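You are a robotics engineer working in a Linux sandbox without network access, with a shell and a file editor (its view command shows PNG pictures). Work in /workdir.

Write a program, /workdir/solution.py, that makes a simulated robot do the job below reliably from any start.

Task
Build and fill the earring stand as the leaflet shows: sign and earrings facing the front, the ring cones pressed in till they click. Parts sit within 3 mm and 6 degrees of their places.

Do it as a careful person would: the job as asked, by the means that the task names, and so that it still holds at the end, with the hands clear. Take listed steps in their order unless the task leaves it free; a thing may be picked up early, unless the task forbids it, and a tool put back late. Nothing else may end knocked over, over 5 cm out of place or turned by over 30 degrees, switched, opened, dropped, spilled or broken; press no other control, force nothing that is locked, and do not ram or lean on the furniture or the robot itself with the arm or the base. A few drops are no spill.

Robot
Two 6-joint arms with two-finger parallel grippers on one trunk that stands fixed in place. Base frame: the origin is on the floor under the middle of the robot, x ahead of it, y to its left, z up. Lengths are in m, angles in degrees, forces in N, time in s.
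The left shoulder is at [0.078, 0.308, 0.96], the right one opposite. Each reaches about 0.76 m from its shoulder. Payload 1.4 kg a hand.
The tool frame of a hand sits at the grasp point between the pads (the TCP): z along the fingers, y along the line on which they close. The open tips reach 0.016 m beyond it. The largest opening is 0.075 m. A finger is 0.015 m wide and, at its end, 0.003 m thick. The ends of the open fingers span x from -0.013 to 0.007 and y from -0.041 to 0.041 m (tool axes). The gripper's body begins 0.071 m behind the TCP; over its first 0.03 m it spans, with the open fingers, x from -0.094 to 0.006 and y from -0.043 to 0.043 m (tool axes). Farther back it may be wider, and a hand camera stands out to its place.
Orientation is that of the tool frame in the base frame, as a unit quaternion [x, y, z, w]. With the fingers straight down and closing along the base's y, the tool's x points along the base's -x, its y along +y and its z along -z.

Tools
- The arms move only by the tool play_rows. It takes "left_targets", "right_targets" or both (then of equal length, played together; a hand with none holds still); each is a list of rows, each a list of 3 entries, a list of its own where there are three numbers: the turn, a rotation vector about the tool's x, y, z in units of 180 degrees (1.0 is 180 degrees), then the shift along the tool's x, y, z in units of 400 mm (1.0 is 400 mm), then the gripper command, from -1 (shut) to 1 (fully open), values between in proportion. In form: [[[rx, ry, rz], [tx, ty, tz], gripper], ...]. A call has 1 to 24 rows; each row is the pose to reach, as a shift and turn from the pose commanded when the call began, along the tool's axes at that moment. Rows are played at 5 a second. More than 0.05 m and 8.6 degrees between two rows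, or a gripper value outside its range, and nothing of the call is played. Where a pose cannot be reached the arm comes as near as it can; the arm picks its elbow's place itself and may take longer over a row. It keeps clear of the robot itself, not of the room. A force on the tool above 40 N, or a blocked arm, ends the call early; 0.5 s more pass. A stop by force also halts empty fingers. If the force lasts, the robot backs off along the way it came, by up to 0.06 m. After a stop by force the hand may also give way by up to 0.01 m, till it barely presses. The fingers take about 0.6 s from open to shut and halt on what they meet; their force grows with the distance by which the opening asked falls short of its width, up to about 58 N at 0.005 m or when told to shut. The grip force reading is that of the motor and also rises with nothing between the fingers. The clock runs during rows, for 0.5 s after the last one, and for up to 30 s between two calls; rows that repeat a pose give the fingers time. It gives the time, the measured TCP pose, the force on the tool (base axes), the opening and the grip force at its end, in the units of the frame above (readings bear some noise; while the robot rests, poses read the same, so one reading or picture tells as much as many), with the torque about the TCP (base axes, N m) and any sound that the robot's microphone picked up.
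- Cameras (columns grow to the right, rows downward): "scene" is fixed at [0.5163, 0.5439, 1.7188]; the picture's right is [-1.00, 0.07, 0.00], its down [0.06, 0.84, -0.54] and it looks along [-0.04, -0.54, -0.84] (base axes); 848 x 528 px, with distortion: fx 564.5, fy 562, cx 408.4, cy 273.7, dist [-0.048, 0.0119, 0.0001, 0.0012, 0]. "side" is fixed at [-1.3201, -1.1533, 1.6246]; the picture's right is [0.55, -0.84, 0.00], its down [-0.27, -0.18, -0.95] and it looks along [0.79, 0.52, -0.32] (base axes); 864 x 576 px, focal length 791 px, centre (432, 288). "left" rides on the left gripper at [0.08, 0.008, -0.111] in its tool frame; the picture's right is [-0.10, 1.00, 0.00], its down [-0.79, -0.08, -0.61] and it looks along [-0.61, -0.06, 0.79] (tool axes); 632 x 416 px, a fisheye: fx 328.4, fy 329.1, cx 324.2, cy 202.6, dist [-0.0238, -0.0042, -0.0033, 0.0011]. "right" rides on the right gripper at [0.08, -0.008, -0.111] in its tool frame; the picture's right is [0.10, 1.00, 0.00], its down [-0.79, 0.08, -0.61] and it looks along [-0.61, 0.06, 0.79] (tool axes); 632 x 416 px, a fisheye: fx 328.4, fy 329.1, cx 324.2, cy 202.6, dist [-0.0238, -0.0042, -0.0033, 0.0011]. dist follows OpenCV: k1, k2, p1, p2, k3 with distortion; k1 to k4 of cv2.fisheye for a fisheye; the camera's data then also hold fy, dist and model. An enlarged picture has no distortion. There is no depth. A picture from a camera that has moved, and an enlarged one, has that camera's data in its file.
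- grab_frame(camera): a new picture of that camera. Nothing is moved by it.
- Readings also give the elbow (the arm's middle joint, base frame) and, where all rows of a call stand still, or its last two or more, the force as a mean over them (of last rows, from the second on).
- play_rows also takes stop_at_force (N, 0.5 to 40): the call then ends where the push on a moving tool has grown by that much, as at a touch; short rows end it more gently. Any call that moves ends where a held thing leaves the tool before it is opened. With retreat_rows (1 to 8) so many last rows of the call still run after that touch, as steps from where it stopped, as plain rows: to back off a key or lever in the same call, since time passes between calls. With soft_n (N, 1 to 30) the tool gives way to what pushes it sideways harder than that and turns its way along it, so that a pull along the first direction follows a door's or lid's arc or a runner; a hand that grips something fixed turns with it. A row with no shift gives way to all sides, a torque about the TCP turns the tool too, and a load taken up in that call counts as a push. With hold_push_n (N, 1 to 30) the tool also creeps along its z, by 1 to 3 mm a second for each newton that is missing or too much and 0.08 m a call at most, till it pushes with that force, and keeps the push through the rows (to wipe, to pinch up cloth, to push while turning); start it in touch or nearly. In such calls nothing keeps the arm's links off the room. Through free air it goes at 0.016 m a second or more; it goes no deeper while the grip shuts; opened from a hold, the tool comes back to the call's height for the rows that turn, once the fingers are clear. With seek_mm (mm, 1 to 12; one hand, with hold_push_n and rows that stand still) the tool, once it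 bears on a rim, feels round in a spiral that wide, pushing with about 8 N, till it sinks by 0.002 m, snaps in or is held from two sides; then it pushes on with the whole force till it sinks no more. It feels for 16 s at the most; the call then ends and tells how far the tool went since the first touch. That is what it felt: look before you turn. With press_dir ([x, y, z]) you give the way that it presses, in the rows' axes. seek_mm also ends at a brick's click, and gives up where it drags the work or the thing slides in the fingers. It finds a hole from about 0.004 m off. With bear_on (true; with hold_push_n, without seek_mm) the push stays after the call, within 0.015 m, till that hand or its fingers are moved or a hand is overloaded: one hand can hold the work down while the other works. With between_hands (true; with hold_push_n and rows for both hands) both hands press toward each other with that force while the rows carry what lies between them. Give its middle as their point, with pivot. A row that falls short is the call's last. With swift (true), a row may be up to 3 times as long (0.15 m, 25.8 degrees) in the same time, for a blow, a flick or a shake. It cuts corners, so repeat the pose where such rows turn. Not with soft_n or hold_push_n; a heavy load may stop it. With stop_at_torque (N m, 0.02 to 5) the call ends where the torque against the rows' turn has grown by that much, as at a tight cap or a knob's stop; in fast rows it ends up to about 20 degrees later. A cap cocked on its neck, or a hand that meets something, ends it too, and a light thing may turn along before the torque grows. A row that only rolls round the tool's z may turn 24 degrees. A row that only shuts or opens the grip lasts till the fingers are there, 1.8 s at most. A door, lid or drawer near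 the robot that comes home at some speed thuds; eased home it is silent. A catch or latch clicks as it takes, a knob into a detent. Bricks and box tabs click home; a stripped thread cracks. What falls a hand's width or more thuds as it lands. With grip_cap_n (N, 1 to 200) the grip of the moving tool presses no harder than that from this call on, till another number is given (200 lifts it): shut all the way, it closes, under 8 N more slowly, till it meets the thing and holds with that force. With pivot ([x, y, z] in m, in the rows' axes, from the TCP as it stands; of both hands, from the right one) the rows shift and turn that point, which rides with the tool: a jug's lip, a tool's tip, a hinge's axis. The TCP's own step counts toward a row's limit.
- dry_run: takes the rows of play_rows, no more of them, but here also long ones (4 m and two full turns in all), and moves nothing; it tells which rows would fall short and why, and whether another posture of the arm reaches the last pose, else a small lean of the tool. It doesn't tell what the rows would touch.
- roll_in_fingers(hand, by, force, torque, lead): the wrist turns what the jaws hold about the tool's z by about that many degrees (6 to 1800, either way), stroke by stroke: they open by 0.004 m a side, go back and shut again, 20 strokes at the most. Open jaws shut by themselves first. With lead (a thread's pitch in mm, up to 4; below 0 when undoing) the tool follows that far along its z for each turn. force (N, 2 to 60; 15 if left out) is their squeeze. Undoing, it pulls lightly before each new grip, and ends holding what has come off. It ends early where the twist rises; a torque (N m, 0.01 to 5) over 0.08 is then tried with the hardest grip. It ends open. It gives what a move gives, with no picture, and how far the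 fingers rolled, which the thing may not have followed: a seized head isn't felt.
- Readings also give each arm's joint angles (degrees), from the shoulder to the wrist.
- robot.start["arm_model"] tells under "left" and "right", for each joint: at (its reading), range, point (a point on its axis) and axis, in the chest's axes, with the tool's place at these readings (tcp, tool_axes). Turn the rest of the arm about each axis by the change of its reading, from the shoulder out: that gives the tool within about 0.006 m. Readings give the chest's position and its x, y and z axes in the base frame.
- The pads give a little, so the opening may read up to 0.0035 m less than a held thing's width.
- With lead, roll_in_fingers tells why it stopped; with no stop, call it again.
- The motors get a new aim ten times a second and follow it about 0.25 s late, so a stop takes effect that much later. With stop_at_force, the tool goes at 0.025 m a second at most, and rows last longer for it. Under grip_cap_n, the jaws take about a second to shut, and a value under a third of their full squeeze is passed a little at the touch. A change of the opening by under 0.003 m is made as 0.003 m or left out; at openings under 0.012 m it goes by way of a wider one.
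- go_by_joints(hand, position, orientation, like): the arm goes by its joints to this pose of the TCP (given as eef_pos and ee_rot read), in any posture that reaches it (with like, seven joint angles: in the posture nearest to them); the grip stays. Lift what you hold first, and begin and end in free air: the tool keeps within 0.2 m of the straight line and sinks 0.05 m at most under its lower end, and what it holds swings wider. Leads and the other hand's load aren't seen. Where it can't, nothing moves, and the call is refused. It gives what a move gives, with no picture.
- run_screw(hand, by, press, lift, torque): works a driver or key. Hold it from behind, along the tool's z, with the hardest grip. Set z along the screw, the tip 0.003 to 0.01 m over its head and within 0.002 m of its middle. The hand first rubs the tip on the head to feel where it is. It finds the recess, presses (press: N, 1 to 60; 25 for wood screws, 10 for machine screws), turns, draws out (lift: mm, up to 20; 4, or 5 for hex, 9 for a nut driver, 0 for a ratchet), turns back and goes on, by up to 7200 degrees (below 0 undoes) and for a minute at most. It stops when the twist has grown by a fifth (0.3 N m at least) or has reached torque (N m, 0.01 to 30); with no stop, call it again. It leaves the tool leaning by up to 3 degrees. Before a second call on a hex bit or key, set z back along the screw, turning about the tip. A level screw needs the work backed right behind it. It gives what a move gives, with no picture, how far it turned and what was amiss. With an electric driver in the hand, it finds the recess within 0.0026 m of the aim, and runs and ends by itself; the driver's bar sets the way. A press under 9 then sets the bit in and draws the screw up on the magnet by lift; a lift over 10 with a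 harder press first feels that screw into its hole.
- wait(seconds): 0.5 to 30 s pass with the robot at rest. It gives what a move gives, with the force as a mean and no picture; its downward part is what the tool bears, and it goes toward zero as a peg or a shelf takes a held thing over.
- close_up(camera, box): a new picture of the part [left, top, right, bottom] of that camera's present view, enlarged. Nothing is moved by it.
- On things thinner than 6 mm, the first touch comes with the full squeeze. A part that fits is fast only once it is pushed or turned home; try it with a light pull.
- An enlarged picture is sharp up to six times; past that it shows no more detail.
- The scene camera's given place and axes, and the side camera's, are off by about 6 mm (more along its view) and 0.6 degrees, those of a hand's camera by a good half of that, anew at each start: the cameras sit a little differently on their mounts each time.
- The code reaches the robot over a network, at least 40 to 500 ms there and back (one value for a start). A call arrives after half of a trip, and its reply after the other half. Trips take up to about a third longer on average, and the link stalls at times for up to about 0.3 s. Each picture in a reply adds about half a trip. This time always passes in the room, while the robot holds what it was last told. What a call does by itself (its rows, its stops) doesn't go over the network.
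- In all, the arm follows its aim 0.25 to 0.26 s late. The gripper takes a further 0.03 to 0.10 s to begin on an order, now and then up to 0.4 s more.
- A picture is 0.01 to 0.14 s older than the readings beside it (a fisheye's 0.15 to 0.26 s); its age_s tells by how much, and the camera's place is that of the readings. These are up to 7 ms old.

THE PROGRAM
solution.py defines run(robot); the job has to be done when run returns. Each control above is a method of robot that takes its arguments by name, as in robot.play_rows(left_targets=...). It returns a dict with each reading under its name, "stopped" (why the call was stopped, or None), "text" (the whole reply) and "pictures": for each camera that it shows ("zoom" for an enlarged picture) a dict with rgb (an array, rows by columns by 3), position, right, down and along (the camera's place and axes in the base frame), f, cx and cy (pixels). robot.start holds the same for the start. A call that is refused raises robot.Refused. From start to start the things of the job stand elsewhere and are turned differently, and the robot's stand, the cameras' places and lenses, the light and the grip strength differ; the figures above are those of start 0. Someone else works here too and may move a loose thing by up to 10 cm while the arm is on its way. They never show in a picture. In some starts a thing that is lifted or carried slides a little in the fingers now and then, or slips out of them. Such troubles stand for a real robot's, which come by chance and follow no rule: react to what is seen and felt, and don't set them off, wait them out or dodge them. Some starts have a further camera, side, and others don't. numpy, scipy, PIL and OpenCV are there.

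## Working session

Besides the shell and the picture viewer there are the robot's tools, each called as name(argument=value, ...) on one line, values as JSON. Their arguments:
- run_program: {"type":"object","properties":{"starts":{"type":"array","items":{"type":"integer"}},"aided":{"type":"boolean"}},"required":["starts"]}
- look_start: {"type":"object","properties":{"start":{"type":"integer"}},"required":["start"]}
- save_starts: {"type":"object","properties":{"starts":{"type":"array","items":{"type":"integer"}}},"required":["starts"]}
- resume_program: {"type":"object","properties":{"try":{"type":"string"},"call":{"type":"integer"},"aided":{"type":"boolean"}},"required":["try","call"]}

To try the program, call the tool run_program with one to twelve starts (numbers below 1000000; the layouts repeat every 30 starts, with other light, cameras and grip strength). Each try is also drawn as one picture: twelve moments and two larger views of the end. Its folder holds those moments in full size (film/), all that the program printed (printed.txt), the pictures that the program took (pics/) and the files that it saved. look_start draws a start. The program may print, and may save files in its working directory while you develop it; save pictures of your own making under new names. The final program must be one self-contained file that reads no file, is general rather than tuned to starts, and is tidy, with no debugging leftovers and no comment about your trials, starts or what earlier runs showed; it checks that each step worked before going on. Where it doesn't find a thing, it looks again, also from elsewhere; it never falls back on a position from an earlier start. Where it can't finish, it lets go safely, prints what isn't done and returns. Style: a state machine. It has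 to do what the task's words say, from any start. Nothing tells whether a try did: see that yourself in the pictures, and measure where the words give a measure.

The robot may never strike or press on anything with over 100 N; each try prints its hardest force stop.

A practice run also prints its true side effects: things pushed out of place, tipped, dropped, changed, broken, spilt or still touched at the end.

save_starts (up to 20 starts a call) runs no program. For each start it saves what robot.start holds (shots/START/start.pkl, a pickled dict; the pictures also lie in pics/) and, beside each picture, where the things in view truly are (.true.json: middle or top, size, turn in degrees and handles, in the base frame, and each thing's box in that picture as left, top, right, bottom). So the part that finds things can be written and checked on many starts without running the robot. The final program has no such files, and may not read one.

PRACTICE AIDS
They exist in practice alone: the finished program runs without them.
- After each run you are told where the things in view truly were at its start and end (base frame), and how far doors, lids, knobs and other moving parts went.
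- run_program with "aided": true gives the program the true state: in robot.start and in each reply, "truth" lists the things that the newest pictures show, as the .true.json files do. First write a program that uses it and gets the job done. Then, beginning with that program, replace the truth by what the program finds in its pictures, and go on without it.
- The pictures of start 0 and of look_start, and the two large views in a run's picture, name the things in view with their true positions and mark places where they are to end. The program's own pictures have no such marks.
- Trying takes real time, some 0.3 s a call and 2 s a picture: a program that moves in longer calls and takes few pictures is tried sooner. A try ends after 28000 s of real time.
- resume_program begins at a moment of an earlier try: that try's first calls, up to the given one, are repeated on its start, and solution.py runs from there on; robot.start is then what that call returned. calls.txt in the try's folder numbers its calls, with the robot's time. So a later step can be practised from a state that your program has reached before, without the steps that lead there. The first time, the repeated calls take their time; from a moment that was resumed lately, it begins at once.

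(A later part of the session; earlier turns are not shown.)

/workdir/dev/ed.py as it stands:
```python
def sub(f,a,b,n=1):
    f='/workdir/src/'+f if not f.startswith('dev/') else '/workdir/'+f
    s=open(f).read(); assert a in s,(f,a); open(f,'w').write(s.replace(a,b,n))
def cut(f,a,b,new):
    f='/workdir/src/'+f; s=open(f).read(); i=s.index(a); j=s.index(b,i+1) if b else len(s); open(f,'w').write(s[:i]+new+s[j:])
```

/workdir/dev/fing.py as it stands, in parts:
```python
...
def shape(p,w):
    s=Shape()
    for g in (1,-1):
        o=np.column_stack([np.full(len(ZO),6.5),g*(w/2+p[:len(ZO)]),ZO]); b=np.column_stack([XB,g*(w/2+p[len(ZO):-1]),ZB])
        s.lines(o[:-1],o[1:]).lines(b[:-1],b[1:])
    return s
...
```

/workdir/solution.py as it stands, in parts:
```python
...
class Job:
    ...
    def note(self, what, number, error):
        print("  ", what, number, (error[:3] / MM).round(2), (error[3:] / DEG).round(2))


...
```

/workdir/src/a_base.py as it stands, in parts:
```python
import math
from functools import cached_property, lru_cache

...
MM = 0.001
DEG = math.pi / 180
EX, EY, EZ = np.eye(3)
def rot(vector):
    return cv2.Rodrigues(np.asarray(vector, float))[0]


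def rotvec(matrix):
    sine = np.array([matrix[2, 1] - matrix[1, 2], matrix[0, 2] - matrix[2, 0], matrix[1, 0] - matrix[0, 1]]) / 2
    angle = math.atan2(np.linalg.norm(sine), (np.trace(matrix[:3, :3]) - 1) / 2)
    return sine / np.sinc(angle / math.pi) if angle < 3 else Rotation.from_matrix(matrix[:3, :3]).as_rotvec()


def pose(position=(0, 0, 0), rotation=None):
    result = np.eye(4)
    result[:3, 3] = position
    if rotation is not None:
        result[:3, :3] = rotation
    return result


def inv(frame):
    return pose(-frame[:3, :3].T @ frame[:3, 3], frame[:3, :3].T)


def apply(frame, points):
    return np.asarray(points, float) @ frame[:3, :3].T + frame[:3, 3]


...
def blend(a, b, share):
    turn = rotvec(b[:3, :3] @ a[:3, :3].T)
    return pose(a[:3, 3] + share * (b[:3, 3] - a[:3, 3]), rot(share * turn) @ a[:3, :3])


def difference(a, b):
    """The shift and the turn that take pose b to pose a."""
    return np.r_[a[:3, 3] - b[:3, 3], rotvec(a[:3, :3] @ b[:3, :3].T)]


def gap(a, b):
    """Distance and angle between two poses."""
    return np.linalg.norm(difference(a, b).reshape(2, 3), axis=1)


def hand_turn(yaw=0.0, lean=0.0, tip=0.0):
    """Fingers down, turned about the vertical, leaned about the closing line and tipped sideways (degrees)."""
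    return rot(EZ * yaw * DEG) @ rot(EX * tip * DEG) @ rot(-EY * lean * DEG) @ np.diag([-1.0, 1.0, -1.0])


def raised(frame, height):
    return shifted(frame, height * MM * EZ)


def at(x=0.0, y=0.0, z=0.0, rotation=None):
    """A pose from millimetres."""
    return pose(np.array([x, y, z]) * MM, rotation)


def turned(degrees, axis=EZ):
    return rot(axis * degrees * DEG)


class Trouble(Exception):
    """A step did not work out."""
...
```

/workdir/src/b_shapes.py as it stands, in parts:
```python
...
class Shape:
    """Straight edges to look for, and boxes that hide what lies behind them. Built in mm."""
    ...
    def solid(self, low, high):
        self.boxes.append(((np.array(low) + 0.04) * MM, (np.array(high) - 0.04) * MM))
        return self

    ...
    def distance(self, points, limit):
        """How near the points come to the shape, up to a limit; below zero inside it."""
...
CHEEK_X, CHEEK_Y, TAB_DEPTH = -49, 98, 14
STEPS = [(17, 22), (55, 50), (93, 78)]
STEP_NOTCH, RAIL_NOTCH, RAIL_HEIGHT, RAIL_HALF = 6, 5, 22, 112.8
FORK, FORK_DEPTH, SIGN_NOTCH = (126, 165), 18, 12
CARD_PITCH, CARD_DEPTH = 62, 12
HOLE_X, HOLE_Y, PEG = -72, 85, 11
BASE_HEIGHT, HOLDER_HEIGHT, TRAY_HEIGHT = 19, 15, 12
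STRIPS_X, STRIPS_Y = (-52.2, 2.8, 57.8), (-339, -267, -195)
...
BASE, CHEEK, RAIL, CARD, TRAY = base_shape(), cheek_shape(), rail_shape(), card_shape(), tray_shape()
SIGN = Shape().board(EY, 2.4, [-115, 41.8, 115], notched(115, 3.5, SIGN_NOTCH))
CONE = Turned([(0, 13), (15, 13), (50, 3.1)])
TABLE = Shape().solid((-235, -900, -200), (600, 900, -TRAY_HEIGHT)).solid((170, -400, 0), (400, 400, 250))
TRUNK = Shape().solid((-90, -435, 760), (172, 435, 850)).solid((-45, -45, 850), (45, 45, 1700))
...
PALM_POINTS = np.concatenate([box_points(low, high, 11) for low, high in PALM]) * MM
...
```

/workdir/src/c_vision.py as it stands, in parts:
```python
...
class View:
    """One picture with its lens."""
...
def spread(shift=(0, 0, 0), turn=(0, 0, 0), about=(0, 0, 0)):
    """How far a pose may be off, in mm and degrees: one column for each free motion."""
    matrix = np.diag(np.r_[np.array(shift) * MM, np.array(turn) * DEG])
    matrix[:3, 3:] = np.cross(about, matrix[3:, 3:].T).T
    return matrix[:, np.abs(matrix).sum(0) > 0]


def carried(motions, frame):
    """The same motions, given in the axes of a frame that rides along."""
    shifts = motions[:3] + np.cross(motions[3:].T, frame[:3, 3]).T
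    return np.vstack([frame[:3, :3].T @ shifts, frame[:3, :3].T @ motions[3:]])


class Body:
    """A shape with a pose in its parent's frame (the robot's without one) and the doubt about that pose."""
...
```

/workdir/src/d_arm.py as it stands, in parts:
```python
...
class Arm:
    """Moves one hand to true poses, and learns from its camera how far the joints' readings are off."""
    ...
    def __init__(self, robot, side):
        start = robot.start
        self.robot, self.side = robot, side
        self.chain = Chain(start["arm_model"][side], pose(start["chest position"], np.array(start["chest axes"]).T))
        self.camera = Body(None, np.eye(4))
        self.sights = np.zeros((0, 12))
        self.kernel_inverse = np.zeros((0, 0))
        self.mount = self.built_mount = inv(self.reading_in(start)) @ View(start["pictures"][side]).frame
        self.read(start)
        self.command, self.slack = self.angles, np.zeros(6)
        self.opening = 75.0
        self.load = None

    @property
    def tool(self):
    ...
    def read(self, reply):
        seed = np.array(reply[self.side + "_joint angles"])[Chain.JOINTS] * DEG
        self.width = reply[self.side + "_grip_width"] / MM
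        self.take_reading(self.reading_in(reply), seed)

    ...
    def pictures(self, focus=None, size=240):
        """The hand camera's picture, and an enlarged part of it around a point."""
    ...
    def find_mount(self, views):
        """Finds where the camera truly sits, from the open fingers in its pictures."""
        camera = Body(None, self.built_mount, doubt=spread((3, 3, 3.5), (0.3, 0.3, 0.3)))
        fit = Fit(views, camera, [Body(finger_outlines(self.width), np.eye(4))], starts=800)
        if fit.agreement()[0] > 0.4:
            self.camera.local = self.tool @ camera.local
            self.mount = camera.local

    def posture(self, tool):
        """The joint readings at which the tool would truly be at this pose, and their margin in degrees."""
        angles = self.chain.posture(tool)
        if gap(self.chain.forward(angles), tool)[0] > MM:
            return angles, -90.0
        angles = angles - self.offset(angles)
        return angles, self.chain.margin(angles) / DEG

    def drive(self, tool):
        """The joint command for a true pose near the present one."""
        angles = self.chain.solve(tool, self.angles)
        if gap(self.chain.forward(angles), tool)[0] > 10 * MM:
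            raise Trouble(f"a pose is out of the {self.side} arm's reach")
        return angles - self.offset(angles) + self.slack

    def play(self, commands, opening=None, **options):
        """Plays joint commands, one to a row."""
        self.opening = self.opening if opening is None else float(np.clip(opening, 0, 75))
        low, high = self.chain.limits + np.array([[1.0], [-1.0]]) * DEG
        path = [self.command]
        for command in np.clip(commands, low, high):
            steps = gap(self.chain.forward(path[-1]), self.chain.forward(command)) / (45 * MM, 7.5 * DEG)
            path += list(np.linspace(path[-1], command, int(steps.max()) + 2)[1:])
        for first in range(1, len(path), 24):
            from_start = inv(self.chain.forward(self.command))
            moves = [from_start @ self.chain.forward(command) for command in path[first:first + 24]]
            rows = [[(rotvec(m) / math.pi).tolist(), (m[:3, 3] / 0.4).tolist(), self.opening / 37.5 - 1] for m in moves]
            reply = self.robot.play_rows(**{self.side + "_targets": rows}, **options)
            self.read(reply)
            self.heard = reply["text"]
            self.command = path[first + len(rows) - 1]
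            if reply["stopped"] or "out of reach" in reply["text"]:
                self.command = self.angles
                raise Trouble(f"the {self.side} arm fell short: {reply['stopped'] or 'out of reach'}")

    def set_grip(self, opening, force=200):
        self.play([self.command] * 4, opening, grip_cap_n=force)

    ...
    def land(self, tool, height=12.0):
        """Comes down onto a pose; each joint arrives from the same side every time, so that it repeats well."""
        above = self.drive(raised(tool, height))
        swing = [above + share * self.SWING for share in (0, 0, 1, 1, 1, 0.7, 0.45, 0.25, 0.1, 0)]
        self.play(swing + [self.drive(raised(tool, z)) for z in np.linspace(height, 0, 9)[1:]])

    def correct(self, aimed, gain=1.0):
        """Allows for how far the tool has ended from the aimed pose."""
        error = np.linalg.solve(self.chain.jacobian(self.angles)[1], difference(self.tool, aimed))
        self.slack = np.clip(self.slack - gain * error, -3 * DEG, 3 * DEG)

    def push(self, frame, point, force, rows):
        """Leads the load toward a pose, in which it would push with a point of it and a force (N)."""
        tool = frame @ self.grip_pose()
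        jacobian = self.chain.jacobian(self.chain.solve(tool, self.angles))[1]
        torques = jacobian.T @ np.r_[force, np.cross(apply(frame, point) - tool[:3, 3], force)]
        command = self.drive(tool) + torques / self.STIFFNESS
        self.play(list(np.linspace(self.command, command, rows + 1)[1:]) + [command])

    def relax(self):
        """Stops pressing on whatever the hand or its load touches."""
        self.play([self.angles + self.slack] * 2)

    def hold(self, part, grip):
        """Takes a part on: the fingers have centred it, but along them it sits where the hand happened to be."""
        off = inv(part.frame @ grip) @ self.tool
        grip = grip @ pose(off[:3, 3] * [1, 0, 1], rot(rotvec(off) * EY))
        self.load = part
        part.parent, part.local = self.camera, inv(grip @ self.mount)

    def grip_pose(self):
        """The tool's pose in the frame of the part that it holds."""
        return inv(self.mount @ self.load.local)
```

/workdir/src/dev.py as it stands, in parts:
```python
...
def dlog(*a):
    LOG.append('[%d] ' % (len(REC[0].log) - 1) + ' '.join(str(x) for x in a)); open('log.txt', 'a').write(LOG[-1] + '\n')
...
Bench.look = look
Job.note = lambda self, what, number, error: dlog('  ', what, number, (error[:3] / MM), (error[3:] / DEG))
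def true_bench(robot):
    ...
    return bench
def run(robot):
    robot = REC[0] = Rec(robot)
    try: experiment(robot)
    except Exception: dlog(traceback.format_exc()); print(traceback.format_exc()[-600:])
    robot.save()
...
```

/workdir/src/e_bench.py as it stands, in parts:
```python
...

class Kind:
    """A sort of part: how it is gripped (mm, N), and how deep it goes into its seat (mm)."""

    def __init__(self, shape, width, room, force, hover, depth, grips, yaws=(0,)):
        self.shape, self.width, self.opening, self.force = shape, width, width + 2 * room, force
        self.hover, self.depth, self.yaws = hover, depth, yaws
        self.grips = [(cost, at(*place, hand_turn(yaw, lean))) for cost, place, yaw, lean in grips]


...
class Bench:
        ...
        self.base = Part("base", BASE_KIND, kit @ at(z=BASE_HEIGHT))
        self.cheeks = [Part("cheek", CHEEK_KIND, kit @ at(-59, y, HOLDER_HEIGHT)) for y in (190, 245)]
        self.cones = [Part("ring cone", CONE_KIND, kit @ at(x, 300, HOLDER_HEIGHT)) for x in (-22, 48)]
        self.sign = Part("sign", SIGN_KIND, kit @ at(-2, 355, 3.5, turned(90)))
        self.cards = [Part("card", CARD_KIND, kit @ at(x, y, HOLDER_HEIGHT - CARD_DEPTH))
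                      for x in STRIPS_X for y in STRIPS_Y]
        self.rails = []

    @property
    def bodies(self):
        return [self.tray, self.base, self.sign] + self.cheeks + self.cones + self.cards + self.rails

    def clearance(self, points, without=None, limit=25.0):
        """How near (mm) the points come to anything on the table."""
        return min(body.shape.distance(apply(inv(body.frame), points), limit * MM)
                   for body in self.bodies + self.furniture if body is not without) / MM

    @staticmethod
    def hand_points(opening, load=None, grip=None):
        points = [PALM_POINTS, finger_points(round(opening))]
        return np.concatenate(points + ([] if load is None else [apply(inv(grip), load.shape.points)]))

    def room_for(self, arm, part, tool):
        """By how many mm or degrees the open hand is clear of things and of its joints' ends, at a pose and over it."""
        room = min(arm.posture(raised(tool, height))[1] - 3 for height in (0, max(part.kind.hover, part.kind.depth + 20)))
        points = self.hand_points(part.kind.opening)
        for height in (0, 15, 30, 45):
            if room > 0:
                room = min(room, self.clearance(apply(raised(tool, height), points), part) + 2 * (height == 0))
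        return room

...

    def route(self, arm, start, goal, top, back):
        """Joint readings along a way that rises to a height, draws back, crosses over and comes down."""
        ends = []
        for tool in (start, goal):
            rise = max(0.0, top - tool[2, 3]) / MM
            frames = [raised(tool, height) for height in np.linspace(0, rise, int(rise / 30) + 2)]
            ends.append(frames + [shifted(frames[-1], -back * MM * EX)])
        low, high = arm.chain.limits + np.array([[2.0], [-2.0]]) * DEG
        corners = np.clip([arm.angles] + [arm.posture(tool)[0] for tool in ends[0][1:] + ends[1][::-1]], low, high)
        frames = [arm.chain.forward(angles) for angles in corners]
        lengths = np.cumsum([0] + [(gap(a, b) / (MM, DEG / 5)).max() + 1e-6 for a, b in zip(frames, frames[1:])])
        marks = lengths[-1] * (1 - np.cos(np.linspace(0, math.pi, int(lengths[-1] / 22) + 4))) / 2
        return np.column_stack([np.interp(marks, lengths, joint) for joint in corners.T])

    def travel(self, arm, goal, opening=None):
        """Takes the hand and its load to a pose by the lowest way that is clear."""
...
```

View /workdir/runs/019_start4/film.png

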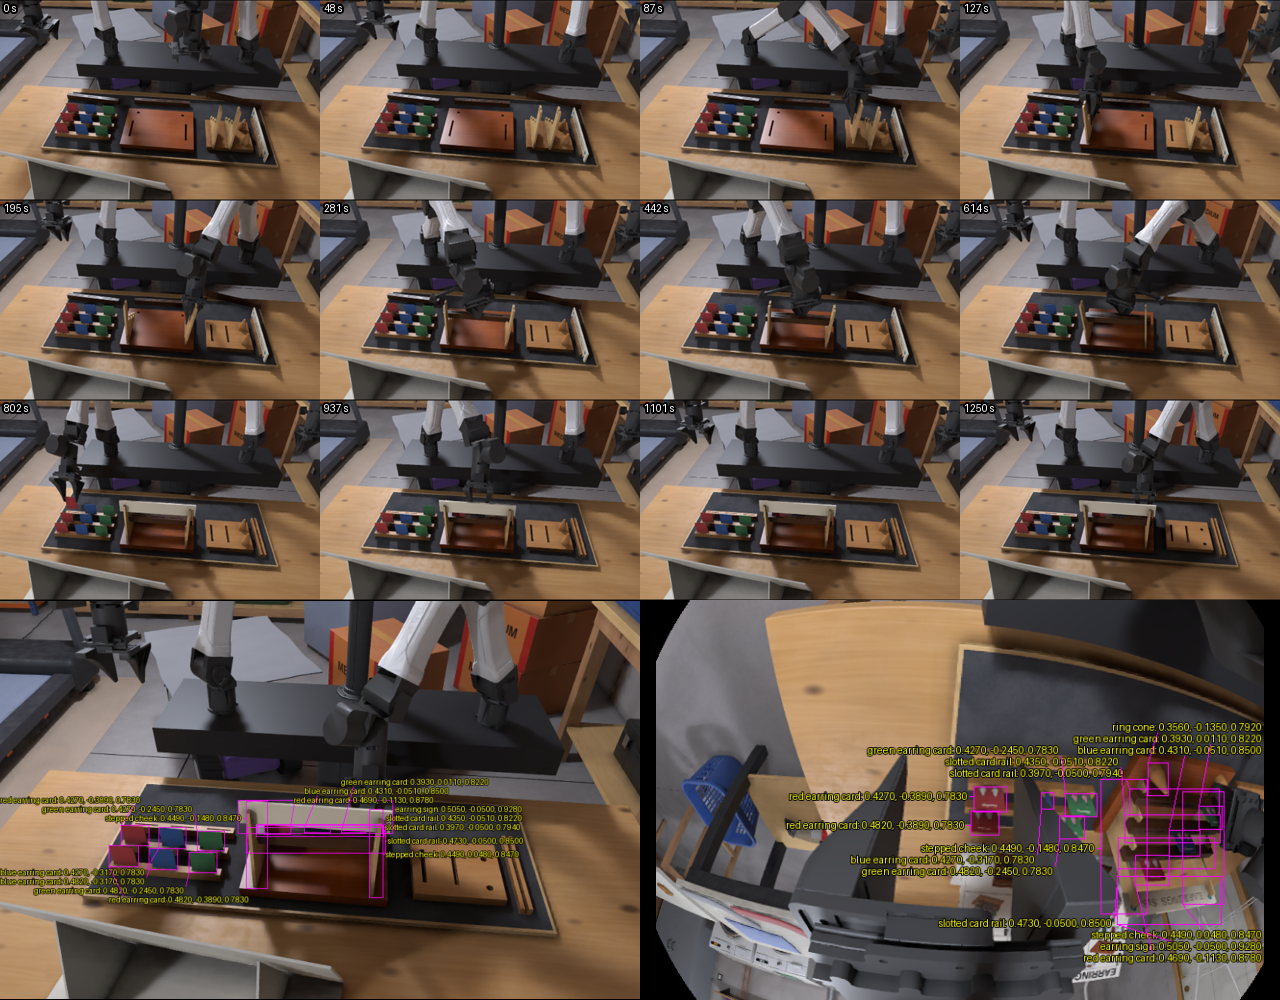

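```bash
cd /workdir; mkdir -p old; cp -r src old/src_019; python3 - <<'E'
exec(open('/workdir/dev/ed.py').read())
sub('a_base.py','from functools','from collections import namedtuple\nfrom dataclasses import dataclass\nfrom functools')
sub('b_shapes.py','CARD_PITCH, CARD_DEPTH = 62, 12','CARD_PITCH, CARD_DEPTH = 62, 11')
sub('d_arm.py','self.heard = reply["text"]','self.heard += str(reply.get("heard", ""))')
sub('d_arm.py','        self.load = None\n','        self.load = None\n        self.heard = ""\n')
sub('d_arm.py','self.play([self.angles + self.slack] * 2)','self.play(np.linspace(self.command, self.angles, 4)[1:])')
cut('e_bench.py','class Kind:','    @property\n    def bodies','''Grip = namedtuple("Grip", "cost frame width")
Sweep = namedtuple("Sweep", "way offset beyond tilt drop")


@dataclass(eq=False)
class Kind:
    """A sort of part: how it is gripped, and how it is worked into its seat (mm, N, degrees)."""

    name: str
    shape: Shape
    grips: list
    room: float                 # beside each open finger
    hover: float                # the height from which the fingers come down on it
    yaws: tuple = (0,)          # turns that leave it looking the same
    squeeze: float = 200
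    depth: float = 0            # how far it sinks into its seat
    toe: tuple = (0, 0, 0)      # the point that feels for the seat
    ends: tuple = ((0, 0, 0),)  # points that must be down when it is home
    slack: float = 2.0          # by how much they may be up when it is let go
    down: float = 2.5
    sideways: float = 3.0
    sweeps: tuple = ()


def grips(width, options):
    return [Grip(cost, at(*place, hand_turn(yaw, lean)), width) for cost, place, yaw, lean in options]


BASE_KIND = Kind("base", BASE, grips(23.7, [(abs(lean - 25) / 10, (-10, side * 113.15, 8), 0, lean)
                                            for side in (-1, 1) for lean in (25, 35, 45)]), room=1.7, hover=16)
CHEEK_KIND = Kind("cheek", CHEEK, grips(6, [(abs(lean - 42) / 6 + abs(x - 64) / 10, (x, 0, 36), 0, lean)
                                            for x in (56, 64, 72) for lean in (42, 50, 58)]),
                  room=9, hover=40, depth=TAB_DEPTH, toe=(104, 0, -TAB_DEPTH), ends=((24, 0, 0), (104, 0, 0)), slack=4.5,
                  sweeps=(Sweep(EY, 3, 0, 6, 6), Sweep(EX, 3.5, 0, 4, 6)))
RAIL_KIND = Kind("rail", RAIL, grips(16, [(abs(lean - 20) / 10 + abs(y) / 15, (0, y, 21), yaw, lean) for yaw in (-90, 90)
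                                          for y in (0, -20, 20, -40, 40) for lean in (5, 20, 30, 40)]),
                 room=6, hover=32, yaws=(0, 180), depth=STEP_NOTCH + RAIL_NOTCH, ends=((0, -98, 0), (0, 98, 0)), slack=2.8,
                 down=3.5, sweeps=(Sweep(-EX, 3, 0, 4, 6), Sweep(EY, 4, 7, 0, 5)))
SIGN_KIND = Kind("sign", SIGN, grips(5, [(abs(lean - 30) / 10 + y / 15, (0, y, 36), -90, lean)
                                         for y in (0, 15, 30, 45) for lean in (30, 40, 50, 56)]),
                 room=8, hover=36, depth=FORK_DEPTH + SIGN_NOTCH, ends=((0, -98, 0), (0, 98, 0)), slack=5,
                 down=3, sideways=2.3, sweeps=(Sweep(-EX, 3, 0, 7, 18), Sweep(EY, 5, 12, 0, 9)))
CARD_KIND = Kind("card", CARD, grips(44, [(abs(lean - 42) / 10, (-4, 0, 47), 0, lean) for lean in (42, 50)]),
                 room=4.5, hover=34, squeeze=15, depth=CARD_DEPTH, slack=3, down=1.5, sideways=1.5,
                 sweeps=(Sweep(EX, 3, 0, 8, 6),))
CONE_KIND = Kind("ring cone", CONE, grips(26, [(abs(lean - 15) / 10 + abs(yaw) / 60, (0, 0, 20), yaw, lean)
                                               for yaw in range(-60, 61, 20) for lean in (15, 25, 35, 45)]),
                 room=5, hover=40, yaws=(0, 30, -30, 60, -60), depth=PEG, toe=(0, 0, -PEG), slack=4,
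                 sweeps=(Sweep(EX, 3, 0, 8, 4),))

RESTING = spread((1.0, 1.0, 0.3), (0.4, 0.4, 0.5))
SEATED = spread((0.3, 0.3, 0.3), (0.8, 0.5, 0.2))
IN_HAND = spread((1.0, 0.3, 1.0), (0.5, 0.7, 0.5))


class Part(Body):
    def __init__(self, kind, local, colour=None):
        super().__init__(kind.shape, local)
        self.kind, self.name, self.colour = kind, kind.name, colour

    def rest_on(self, parent):
        frame = self.frame
        self.parent = parent
        self.local = frame if parent is None else inv(parent.frame) @ frame


class Bench:
    """What is known of the things on the table, and the looks and moves that depend on it."""

    def __init__(self, kit):
        self.tray = Body(TRAY, kit)
        self.furniture = [Body(TABLE, np.eye(4), self.tray), Body(TRUNK, np.eye(4))]
        self.base = Part(BASE_KIND, kit @ at(z=BASE_HEIGHT))
        self.cheeks = [Part(CHEEK_KIND, kit @ at(-59, y, HOLDER_HEIGHT)) for y in (190, 245)]
        self.cones = [Part(CONE_KIND, kit @ at(x, 300, HOLDER_HEIGHT)) for x in (-22, 48)]
        self.sign = Part(SIGN_KIND, kit @ at(-2, 355, 3.5, turned(90)))
        self.cards = [Part(CARD_KIND, kit @ at(x, y, 3)) for x in STRIPS_X for y in STRIPS_Y]
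        self.rails = []

''')
cut('e_bench.py','    def room_for(','    def route(','''    def room_for(self, arm, part, tool, opening):
        """By how many mm or degrees the open hand is clear of things and of its joints' ends, at a pose and over it."""
        top = max(part.kind.hover, part.kind.depth + 20)
        room = min(arm.posture(raised(tool, height))[1] - 3 for height in (0, top))
        points = self.hand_points(opening)
        for height in (0, 15, 30, 45):
            if room > 0:
                room = min(room, self.clearance(apply(raised(tool, height), points), part) + 2 * (height == 0))
        return room

    def choose_grip(self, arms, part, places, choices=None):
        """The arm, grip and place (out of some, each with a cost) that serve best for moving a part; None if none."""
        def stretch(arm, frame):
            return max(0.0, (1 if arm.side == "right" else -1) * frame[1, 3] - 0.05) * 20

        options = [(grip.cost + cost + abs(yaw) % 180 / 90 + stretch(arm, part.frame) + stretch(arm, place),
                    arm, yaw, grip, place) for cost, place in places for arm in arms for yaw in part.kind.yaws
                   for grip in choices or part.kind.grips]
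        best, rooms = (math.inf, None), {}

        def room(arm, tool, grip):
            key = arm, tool.round(6).tobytes()
            if key not in rooms:
                rooms[key] = self.room_for(arm, part, tool, grip.width + 2 * part.kind.room)
            return rooms[key]

        for cost, arm, yaw, grip, place in sorted(options, key=lambda option: option[0]):
            if cost >= best[0]:
                break
            least = 25.0
            for frame in (part.frame @ at(rotation=turned(yaw)), place):
                least = min(least, room(arm, frame @ grip.frame, grip)) if least > 1 else least
            if least > 1:
                least = min(least, part.shape.distance(apply(grip.frame, PALM_POINTS), 25 * MM) / MM)
            if least > 1:
                best = min(best, (cost + max(0, 20 / least - 3), (arm, yaw, grip, place)), key=lambda pair: pair[0])
        if best[1] is None:
            return None
        arm, yaw, grip, place = best[1]
        part.local = part.local @ at(rotation=turned(yaw))
        return arm, grip, place

    def ground(self, points):
        """The height, in the tray's frame, of the level surface under all of the points; None if there is none."""
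        x, y, _ = (apply(inv(self.tray.frame), points) / MM).T
        if x.min() > -204 and x.max() < 119 and np.abs(y).max() < 397:
            return 0.0
        if x.min() > -225 and x.max() < 150 and np.abs(y).min() > 410 and np.abs(y).max() < 510:
            return -TRAY_HEIGHT
        return None

    def free_places(self, part, keep_off):
        """Places where a part can stand clear of all else and of a body, the handiest ones first."""
        places = []
        for x, y, yaw in np.ndindex(10, 41, 4):
            place = self.tray.frame @ at(-190 + 15 * x, -500 + 25 * y, 0, turned(45 * yaw))
            points = apply(place, part.shape.points[::5])
            ground = self.ground(points)
            if ground is None or keep_off.shape.distance(apply(inv(keep_off.frame), points), 20 * MM) < 20 * MM:
                continue
            room = self.clearance(points * [1, 1, 0] + apply(self.tray.frame, 14 * MM * EZ) * EZ, part, 30, False)
            if room > 17:
                reach = math.hypot(place[0, 3] - 0.36, (abs(place[1, 3]) - 0.25) / 2)
                places.append((min(yaw, 4 - yaw) + 60 / room + 15 * reach, raised(place, ground)))
        return sorted(places, key=lambda pair: pair[0])[:60]

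''')
sub('e_bench.py','''        return min(body.shape.distance(apply(inv(body.frame), points), limit * MM)
                   for body in self.bodies + self.furniture if body is not without) / MM''','''        return min(body.shape.distance(apply(inv(body.frame), points), limit * MM)
                   for body in self.bodies + self.furniture if body is not without) / MM''')
sub('e_bench.py','14 * MM * EZ) * EZ, part, 30, False)','29 * MM * EZ) * EZ, part, 30)')
E
cat > src/f_job.py <<'E'


# ---------------------------------------------------------------- handling

class Hands:
    """The skills that the job is made of."""

    def __init__(self, arms, bench):
        self.arms, self.bench = arms, bench

    def go_home(self, arm):
        home = at(230, 470 if arm.side == "left" else -470, 1020, hand_turn(0, 10))
        if gap(arm.tool, home)[0] > 60 * MM:
            self.bench.travel(arm, home)

    def make_way_for(self, arm):
        for other in self.arms:
            if other is not arm:
                self.go_home(other)

    def calibrate(self, arm):
        """Finds the hand camera's place on the hand, and the joints' errors, from looks over the tray."""
        self.make_way_for(arm)
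        side = 1 if arm.side == "left" else -1
        middle = self.bench.tray.frame[:3, 3]
        for y, yaw in ((side * 0.20, -side * 10), (side * 0.08, -side * 25)):
            tool = pose((np.clip(middle[0] - 0.16, 0.31, 0.33), middle[1] / 2 + y, 0.95), hand_turn(yaw, 25))
            self.bench.travel(arm, tool, 75)
            if not len(arm.sights):
                arm.find_mount(arm.pictures() + [View(arm.robot.start["pictures"][arm.side])])
            self.bench.look(arm, None)

    def approach(self, arm, target, look, point, tolerance, opening=None):
        """Brings the hand to a pose that is measured anew with each look, till a point is near enough to its place."""
        self.make_way_for(arm)
        height = next((h for h in (45, 30, 20) if arm.posture(raised(target(), h))[1] > 2.5), 12)
        self.bench.travel(arm, raised(target(), height), opening)
        look()
        for _ in range(5):
            aimed = target()
            arm.land(aimed)
            look()
            arm.correct(aimed, 0.9)
            error = difference(arm.tool @ inv(target()) @ pose(point()), pose(point()))
            self.note("hover", error)
            if np.abs(error[:2]).max() < tolerance * MM and np.abs(error[3:]).max() < 0.7 * tolerance * DEG:
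                break

    def seize(self, arm, part, grip):
        """Looks at a part from just above it, and closes the fingers on it."""
        kind = part.kind

        def point():
            return (part.frame @ grip.frame)[:3, 3]

        def look():
            if self.bench.look(arm, point(), {part: RESTING}):
                raise Trouble(f"the {part.name} is not where it was")

        self.approach(arm, lambda: raised(part.frame @ grip.frame, kind.hover), look, point,
                      min(2.0, kind.room / 2), grip.width + 2 * kind.room)
        arm.slide(part.frame @ grip.frame)
        arm.set_grip(0, kind.squeeze)
        self.note("grip %.1f" % arm.width, difference(arm.tool, part.frame @ grip.frame))
        if abs(arm.width - grip.width + 1) > 3.5:
            raise Trouble(f"the fingers did not close on the {part.name}")
        arm.hold(part, grip.frame)

    def look_at_load(self, arm, focus, scale, doubts=None):
        part = arm.load
        doubts = {part: scale * carried(IN_HAND, inv(arm.grip_pose())), **(doubts or {})}
        for body in self.bench.look(arm, focus, doubts):
            raise Trouble(f"the {body.name} is not seen where it should be")

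    def lift(self, arm):
        part = arm.load
        arm.slide(raised(arm.tool, part.kind.depth + 20))
        self.look_at_load(arm, part.frame[:3, 3], 1.0)

    def release(self, arm, support):
        part, opening = arm.load, arm.width + 1 + 2 * arm.load.kind.room
        arm.relax()
        part.rest_on(support)
        arm.load = None
        arm.set_grip(opening)
        arm.slide(raised(arm.tool, part.kind.hover), 6)

    def set_down(self, arm, place):
        part = arm.load
        self.approach(arm, lambda: raised(place, 8) @ arm.grip_pose(), lambda: self.look_at_load(arm, None, 0.4),
                      lambda: place[:3, 3], 4.0)
        arm.push(raised(place, -3), np.zeros(3), np.zeros(3), 6)
        arm.push(pose(part.frame[:3, 3], place[:3, :3]), np.zeros(3), -2 * EZ, 3)
        self.release(arm, None)
        part.local = pose(np.r_[part.frame[:2, 3], place[2, 3]], place[:3, :3])

    def draw(self, arm, place):
        """Draws the held base over the tray; the soft arm is steered by how far it falls short."""
        base, start, slack = arm.load, arm.load.frame, arm.slack
        count = int(gap(start, place)[0] / (12 * MM)) + 1
        for share in np.minimum(np.arange(1, count + 3) / count, 1):
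            aimed = blend(start, place, share) @ arm.grip_pose()
            arm.play(np.linspace(arm.command, arm.drive(aimed), 5)[1:])
            self.note("draw", difference(base.frame, blend(start, place, share)))
            arm.correct(aimed, 0.6, 12)
        arm.slack = slack
        self.release(arm, None)
        base.local = pose(np.r_[base.frame[:2, 3], place[2, 3]], rot(rotvec(base.frame) * EZ))
        self.bench.look(arm, None, {base: spread((4, 4, 0), (0, 0, 2))})

    def insert(self, arm, seat, doubts, side):
        """Sets the held part down tilted beside its seat, slides it till it catches, rights it and presses it home.

        Tells whether it went in."""
        part, kind = arm.load, arm.load.kind
        toe = np.array(kind.toe) * MM
        sweeps = [sweep._replace(way=sweep.way * [1, side, 1]) for sweep in kind.sweeps]

        def stage(shift, tilted):
            turn = sum((np.cross(EZ, sweep.way) * sweep.tilt * DEG for sweep in tilted), np.zeros(3))
            return seat() @ pose(toe + shift * MM, rot(turn)) @ pose(-toe)

        def height(point):
            return (apply(inv(seat()) @ part.frame, point) - point)[2] / MM

        def push(shift, tilted, sideways, rows):
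            arm.push(stage(shift, tilted), toe, seat()[:3, :3] @ (sideways - kind.down * EZ), rows)
            self.trace.append(str(((apply(inv(seat()) @ part.frame, toe) - toe) / MM).round(1)))

        def slide(sweep, later):
            aside = -sum(other.way * other.offset for other in later)
            for share in (0.35, 0.7, 1.0):
                shift = aside + sweep.way * (share * (sweep.offset + sweep.beyond) - sweep.offset)
                push(shift + height(toe) * EZ, [sweep] + later, sweep.way * kind.sideways * share, 4 + sweep.beyond // 3)
            lower = max(sum(other.drop for other in later), height(toe) - sweep.drop)
            push(aside + 0.6 * sweep.beyond * sweep.way + lower * EZ, later, sweep.way * kind.sideways / 2, 7)

        def look():
            self.look_at_load(arm, apply(seat(), toe), 0.4, doubts)

        def press():
            push(np.zeros(3), [], np.zeros(3), 5)
            arm.push(seat(), np.mean(kind.ends, 0) * MM, -1.5 * kind.down * EZ, 4)
            arm.push(part.frame, toe, -0.5 * EZ, 3)
            look()
            self.note(" ".join(self.trace) + "\n      pressed", difference(inv(seat()) @ part.frame, np.eye(4)))
            self.trace.clear()
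            return max(height(np.array(end) * MM) for end in kind.ends)

        start = kind.depth * EZ - sum(sweep.way * sweep.offset for sweep in sweeps)
        self.approach(arm, lambda: stage(start + 5 * EZ, sweeps) @ arm.grip_pose(), look, lambda: apply(seat(), toe), 1.3)
        arm.push(stage(start - 2 * EZ, sweeps), toe, np.zeros(3), 7)
        self.trace = []
        push(start, sweeps, np.zeros(3), 3)
        for index, sweep in enumerate(sweeps):
            slide(sweep, sweeps[index + 1:])
        last, left = sweeps[-1], press()
        for sign in (-1, 1, -1):
            if last.beyond and kind.slack < left < kind.depth - sweeps[0].drop + 3:
                slide(last._replace(way=sign * last.way, offset=0), [])
                left = press()
        return left <= kind.slack

    def click_in(self, arm, seat):
        """Presses harder and harder till the held part is heard to snap in."""
        for force in (8, 11, 14, 18, 22, 27):
            if "snap" not in arm.heard:
                arm.push(seat, np.zeros(3), -force * EZ, 4, strict=False)
                self.note("press %d %s" % (force, arm.heard), difference(arm.load.frame, seat))
        arm.push(seat, np.zeros(3), -1 * EZ, 4)
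        return "snap" in arm.heard


# ---------------------------------------------------------------- the job

CARD_ROWS = [("top", 2, ("red", "green", "blue")), ("middle", 1, ("blue", "red", "green")),
             ("bottom", 0, ("green", "blue", "red"))]
WORKING_DISTANCE = 0.42


@dataclass(eq=False)
class Seat:
    """A place on the stand, in the base's frame, with the part that is in it."""

    name: str
    kind: Kind
    local: np.ndarray
    colour: str = None
    part: Part = None


def leaflet():
    """The seats in the order in which the leaflet fills them."""
    rails = [at(CHEEK_X + x, 0, z - STEP_NOTCH - RAIL_NOTCH) for x, z in STEPS]
    sides = (("right", -1), ("left", 1))
    seats = [Seat(f"{name} cheek", CHEEK_KIND, at(CHEEK_X, side * CHEEK_Y)) for name, side in sides]
    seats += [Seat(f"{name} rail", RAIL_KIND, rails[row]) for name, row, _ in CARD_ROWS]
    seats += [Seat("sign", SIGN_KIND, at(CHEEK_X + FORK[0], 0, FORK[1] - FORK_DEPTH - SIGN_NOTCH))]
    seats += [Seat(f"{colour} card of the {name} row", CARD_KIND,
                   rails[row] @ at(0, (slot - 1) * CARD_PITCH, RAIL_HEIGHT - CARD_DEPTH), colour)
              for name, row, colours in CARD_ROWS for slot, colour in enumerate(colours)]
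    return seats + [Seat(f"{name} ring cone", CONE_KIND, at(HOLE_X, side * HOLE_Y)) for name, side in sides]


class Job:
    """The state machine: each state is a method that returns the next one."""

    def __init__(self, robot):
        self.robot = robot
        self.arms = [Arm(robot, side) for side in ("left", "right")]
        self.seats = leaflet()
        self.bench = self.hands = None
        self.arm = self.part = self.grip = self.place = self.seat = self.then = None

    def run(self):
        state = self.survey
        while state:
            state = state()

    def calibrate(self):
        for arm in self.arms[::-1]:
            self.hands.calibrate(arm)
        return self.plan

    def working_place(self):
        """Where the base has to lie for the arms to reach all of its seats."""
        kit = self.bench.tray.frame
        wanted = apply(inv(kit), (WORKING_DISTANCE, 0.02, kit[2, 3])) / MM
        return kit @ at(np.clip(wanted[0], -109, 0), np.clip(wanted[1], -25, 30), BASE_HEIGHT)

    def begin(self, part, places, then, choices=None):
        choice = self.bench.choose_grip(self.arms, part, places, choices)
        if choice is None:
            return None
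        (self.arm, self.grip, self.place), self.part, self.then = choice, part, then
        self.hands.note("===== %s %s %s %s" % (then.__name__, part.name, self.arm.side, self.grip.frame[:3, 2]), np.r_[self.place[:3, 3], self.grip.frame[:3, 3] / MM * DEG])
        return self.fetch

    def plan(self):
        bench, base = self.bench, self.bench.base
        place = self.working_place()
        if base.frame[0, 3] > place[0, 3] + 15 * MM:
            lane = Body(Shape().solid((-110, -140, -30), (200, 140, 30)), place)
            for rail in bench.rails:
                if lane.shape.distance(apply(inv(place) @ rail.frame, RAIL.points), MM) < 0:
                    return self.begin(rail, bench.free_places(rail, lane), self.park)
            return self.begin(base, [(0, place)], self.draw_base)
        self.seat = next((seat for seat in self.seats if seat.part is None), None)
        if self.seat is None:
            return self.finish
        used = [seat.part for seat in self.seats]
        for part in bench.bodies[1:]:
            if part.kind is self.seat.kind and part.colour == self.seat.colour and part not in used:
                state = self.begin(part, [(0, base.frame @ self.seat.local)], self.fit_in)
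                if state:
                    return state
        raise Trouble(f"no grip serves for the {self.seat.name}")

    def fetch(self):
        self.hands.seize(self.arm, self.part, self.grip)
        if self.part is not self.bench.base:
            self.hands.lift(self.arm)
        return self.then

    def park(self):
        self.hands.set_down(self.arm, self.place)
        self.bench.look(self.arm, self.part.frame[:3, 3], {self.part: RESTING})
        return self.plan

    def draw_base(self):
        self.hands.draw(self.arm, self.place)
        self.hands.note("base", difference(self.bench.base.frame, self.place))
        return self.plan

    def fit_in(self):
        arm, part, base = self.arm, self.part, self.bench.base

        def seat():
            return base.frame @ self.seat.local

        doubts = {base: RESTING / 2}
        doubts.update({other.part: SEATED for other in self.seats if other.part and other.kind is CHEEK_KIND})
        arm.heard = ""
        for attempt in range(5):
            if self.hands.insert(arm, seat, doubts, (-1) ** attempt):
                break
            self.hands.note("FAILED", np.zeros(6))
            arm.slide(raised(seat() @ arm.grip_pose(), part.kind.depth + 12))
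        else:
            raise Trouble(f"the {self.seat.name} does not go in")
        if part.kind is CONE_KIND and not self.hands.click_in(arm, seat()):
            raise Trouble(f"the {self.seat.name} does not click")
        self.hands.release(arm, base)
        part.local = self.seat.local
        self.bench.look(arm, part.frame[:3, 3], {part: RESTING, base: RESTING / 2})
        self.hands.note("final", difference(part.local, self.seat.local))
        self.seat.part = part
        return self.plan

    def finish(self):
        for arm in self.arms:
            self.hands.go_home(arm)
E
python3 - <<'E'
exec(open('/workdir/dev/ed.py').read())
sub('d_arm.py','def correct(self, aimed, gain=1.0):','def correct(self, aimed, gain=1.0, limit=3.0):')
sub('d_arm.py','-3 * DEG, 3 * DEG)','-limit * DEG, limit * DEG)')
sub('d_arm.py','def push(self, frame, point, force, rows):','def push(self, frame, point, force, rows, strict=True):')
sub('d_arm.py','[1:]) + [command])','[1:]) + [command], strict=strict)')
sub('d_arm.py','def play(self, commands, opening=None, **options):','def play(self, commands, opening=None, strict=True, **options):')
sub('d_arm.py','''                raise Trouble(f"the {self.side} arm fell short''','''                if not strict:
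                    return
                raise Trouble(f"the {self.side} arm fell short''')
cut('dev.py','Job.note =','def run(','''Hands.note = lambda self, what, error: dlog('  ', what, (error[:3] / MM).round(1), (error[3:] / DEG).round(1))
def true_bench(robot):
    tr = robot.start['truth']; sg = [t for t in tr if t['name'] == 'earring sign'][0]['centre']
    bench = Bench(pose((sg[0] + 0.002, sg[1] - 0.355, 0.752)))
    bench.rails = [Part(RAIL_KIND, pose(np.array(t['centre']) - [0, 0, .011], turned(t['yaw'] + 90))) for t in tr if 'rail' in t['name']]
    for k, c in enumerate(bench.cards): c.colour = ('red', 'blue', 'green')[k % 3]
    return bench
def true_survey(self):
    self.bench = true_bench(self.robot); self.hands = Hands(self.arms, self.bench); return self.calibrate
''')
sub('dev.py','print(traceback.format_exc()[-600:])','print(traceback.format_exc().strip().split("\\n")[-1][-200:])')
E
cat > dev/e11.py <<'E'
Job.survey=true_survey
def experiment(robot): Job(robot).run()
E
dev/mk.sh $(cat dev/core) src/dev.py dev/e11.py
```

```text
(no output)
```

run_program(starts=[0,34], aided=true)

```text
start 0: the program ran to its end; ended at 813 s after 490 calls; force stops 0; side effects: stand card is still touched; picture: runs/020_start0/film.png
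truly, at the start (base frame, m): stepped cheek middle [0.538, 0.14, 0.843], turned -90.0 degrees; stepped cheek middle [0.538, 0.195, 0.843], turned -90.0 degrees; slotted card rail middle [0.37, 0.215, 0.763], turned -90.0 degrees; slotted card rail middle [0.375, -0.05, 0.763], turned -90.0 degrees; slotted card rail middle [0.385, -0.315, 0.763], turned -90.0 degrees; earring sign middle [0.525, 0.305, 0.777], turned 0.0 degrees; red earring card middle [0.472, -0.389, 0.783], turned -90.0 degrees; blue earring card middle [0.472, -0.317, 0.783], turned -90.0 degrees; green earring card middle [0.472, -0.245, 0.783], turned -90.0 degrees; green earring card middle [0.527, -0.245, 0.783], turned -90.0 degrees; red earring card middle [0.527, -0.389, 0.783], turned -90.0 degrees; blue earring card middle [0.527, -0.317, 0.783], turned -90.0 degrees; blue earring card middle [0.582, -0.317, 0.783], turned -90.0 degrees; green earring card middle [0.582, -0.245, 0.783], turned -90.0 degrees; red earring card middle [0.582, -0.389, 0.783], turned -90.0 degrees; ring cone middle [0.505, 0.25, 0.787], turned -90.0 degrees
truly, at the end (base frame, m): stepped cheek middle [0.447, -0.116, 0.847], turned -89.0 degrees; stepped cheek middle [0.443, 0.08, 0.847], turned -89.0 degrees; slotted card rail middle [0.468, -0.018, 0.85], turned -89.0 degrees; slotted card rail middle [0.43, -0.018, 0.822], turned -89.0 degrees; slotted card rail middle [0.392, -0.019, 0.794], turned -89.0 degrees; earring sign middle [0.501, -0.017, 0.928], turned -89.0 degrees; red earring card middle [0.466, -0.08, 0.878], turned -89.0 degrees; blue earring card middle [0.464, 0.044, 0.878], turned -89.0 degrees; green earring card middle [0.465, -0.018, 0.878], turned -89.0 degrees; green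 earring card middle [0.527, -0.245, 0.783], turned -90.0 degrees; red earring card middle [0.527, -0.389, 0.783], turned -90.0 degrees; blue earring card middle [0.431, -0.082, 0.865], turned -89.0 degrees; blue earring card middle [0.582, -0.317, 0.783], turned -90.0 degrees; green earring card middle [0.582, -0.245, 0.783], turned -90.0 degrees; red earring card middle [0.582, -0.389, 0.783], turned -90.0 degrees; ring cone middle [0.505, 0.25, 0.787], turned -90.0 degrees
<run_path>.Trouble: the base is not seen where it should be

start 34: the program ran to its end; ended at 1260 s after 721 calls; force stops 0; side effects: stand plinth is still touched; picture: runs/020_start34/film.png
truly, at the start (base frame, m): stepped cheek middle [0.438, 0.14, 0.843], turned -90.0 degrees; stepped cheek middle [0.438, 0.195, 0.843], turned -90.0 degrees; slotted card rail middle [0.225, 0.243, 0.763], turned 74.0 degrees; slotted card rail middle [0.275, -0.05, 0.763], turned -90.0 degrees; slotted card rail middle [0.279, -0.337, 0.763], turned 85.0 degrees; earring sign middle [0.425, 0.305, 0.777], turned 0.0 degrees; red earring card middle [0.372, -0.389, 0.783], turned -90.0 degrees; blue earring card middle [0.372, -0.317, 0.783], turned -90.0 degrees; green earring card middle [0.372, -0.245, 0.783], turned -90.0 degrees; green earring card middle [0.427, -0.245, 0.783], turned -90.0 degrees; red earring card middle [0.427, -0.389, 0.783], turned -90.0 degrees; blue earring card middle [0.427, -0.317, 0.783], turned -90.0 degrees; blue earring card middle [0.482, -0.317, 0.783], turned -90.0 degrees; green earring card middle [0.482, -0.245, 0.783], turned -90.0 degrees; red earring card middle [0.482, -0.389, 0.783], turned -90.0 degrees; ring cone middle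 [0.405, 0.25, 0.787], turned -90.0 degrees
truly, at the end (base frame, m): stepped cheek middle [0.449, -0.148, 0.847], turned -90.0 degrees; stepped cheek middle [0.449, 0.048, 0.847], turned -90.0 degrees; slotted card rail middle [0.473, -0.05, 0.85], turned 90.0 degrees; slotted card rail middle [0.435, -0.05, 0.822], turned -90.0 degrees; slotted card rail middle [0.397, -0.05, 0.794], turned -90.0 degrees; earring sign middle [0.505, -0.049, 0.928], turned -90.0 degrees; red earring card middle [0.469, -0.113, 0.878], turned -90.0 degrees; blue earring card middle [0.469, 0.011, 0.878], turned -90.0 degrees; green earring card middle [0.469, -0.051, 0.878], turned -90.0 degrees; green earring card middle [0.431, 0.011, 0.85], turned -90.0 degrees; red earring card middle [0.431, -0.051, 0.85], turned -90.0 degrees; blue earring card middle [0.431, -0.113, 0.85], turned -90.0 degrees; blue earring card middle [0.393, -0.051, 0.822], turned -90.0 degrees; green earring card middle [0.393, -0.113, 0.822], turned -90.0 degrees; red earring card middle [0.393, 0.011, 0.822], turned -90.0 degrees; ring cone middle [0.356, -0.135, 0.792], turned -90.0 degrees
<run_path>.Trouble: the left arm fell short: out of reach
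```

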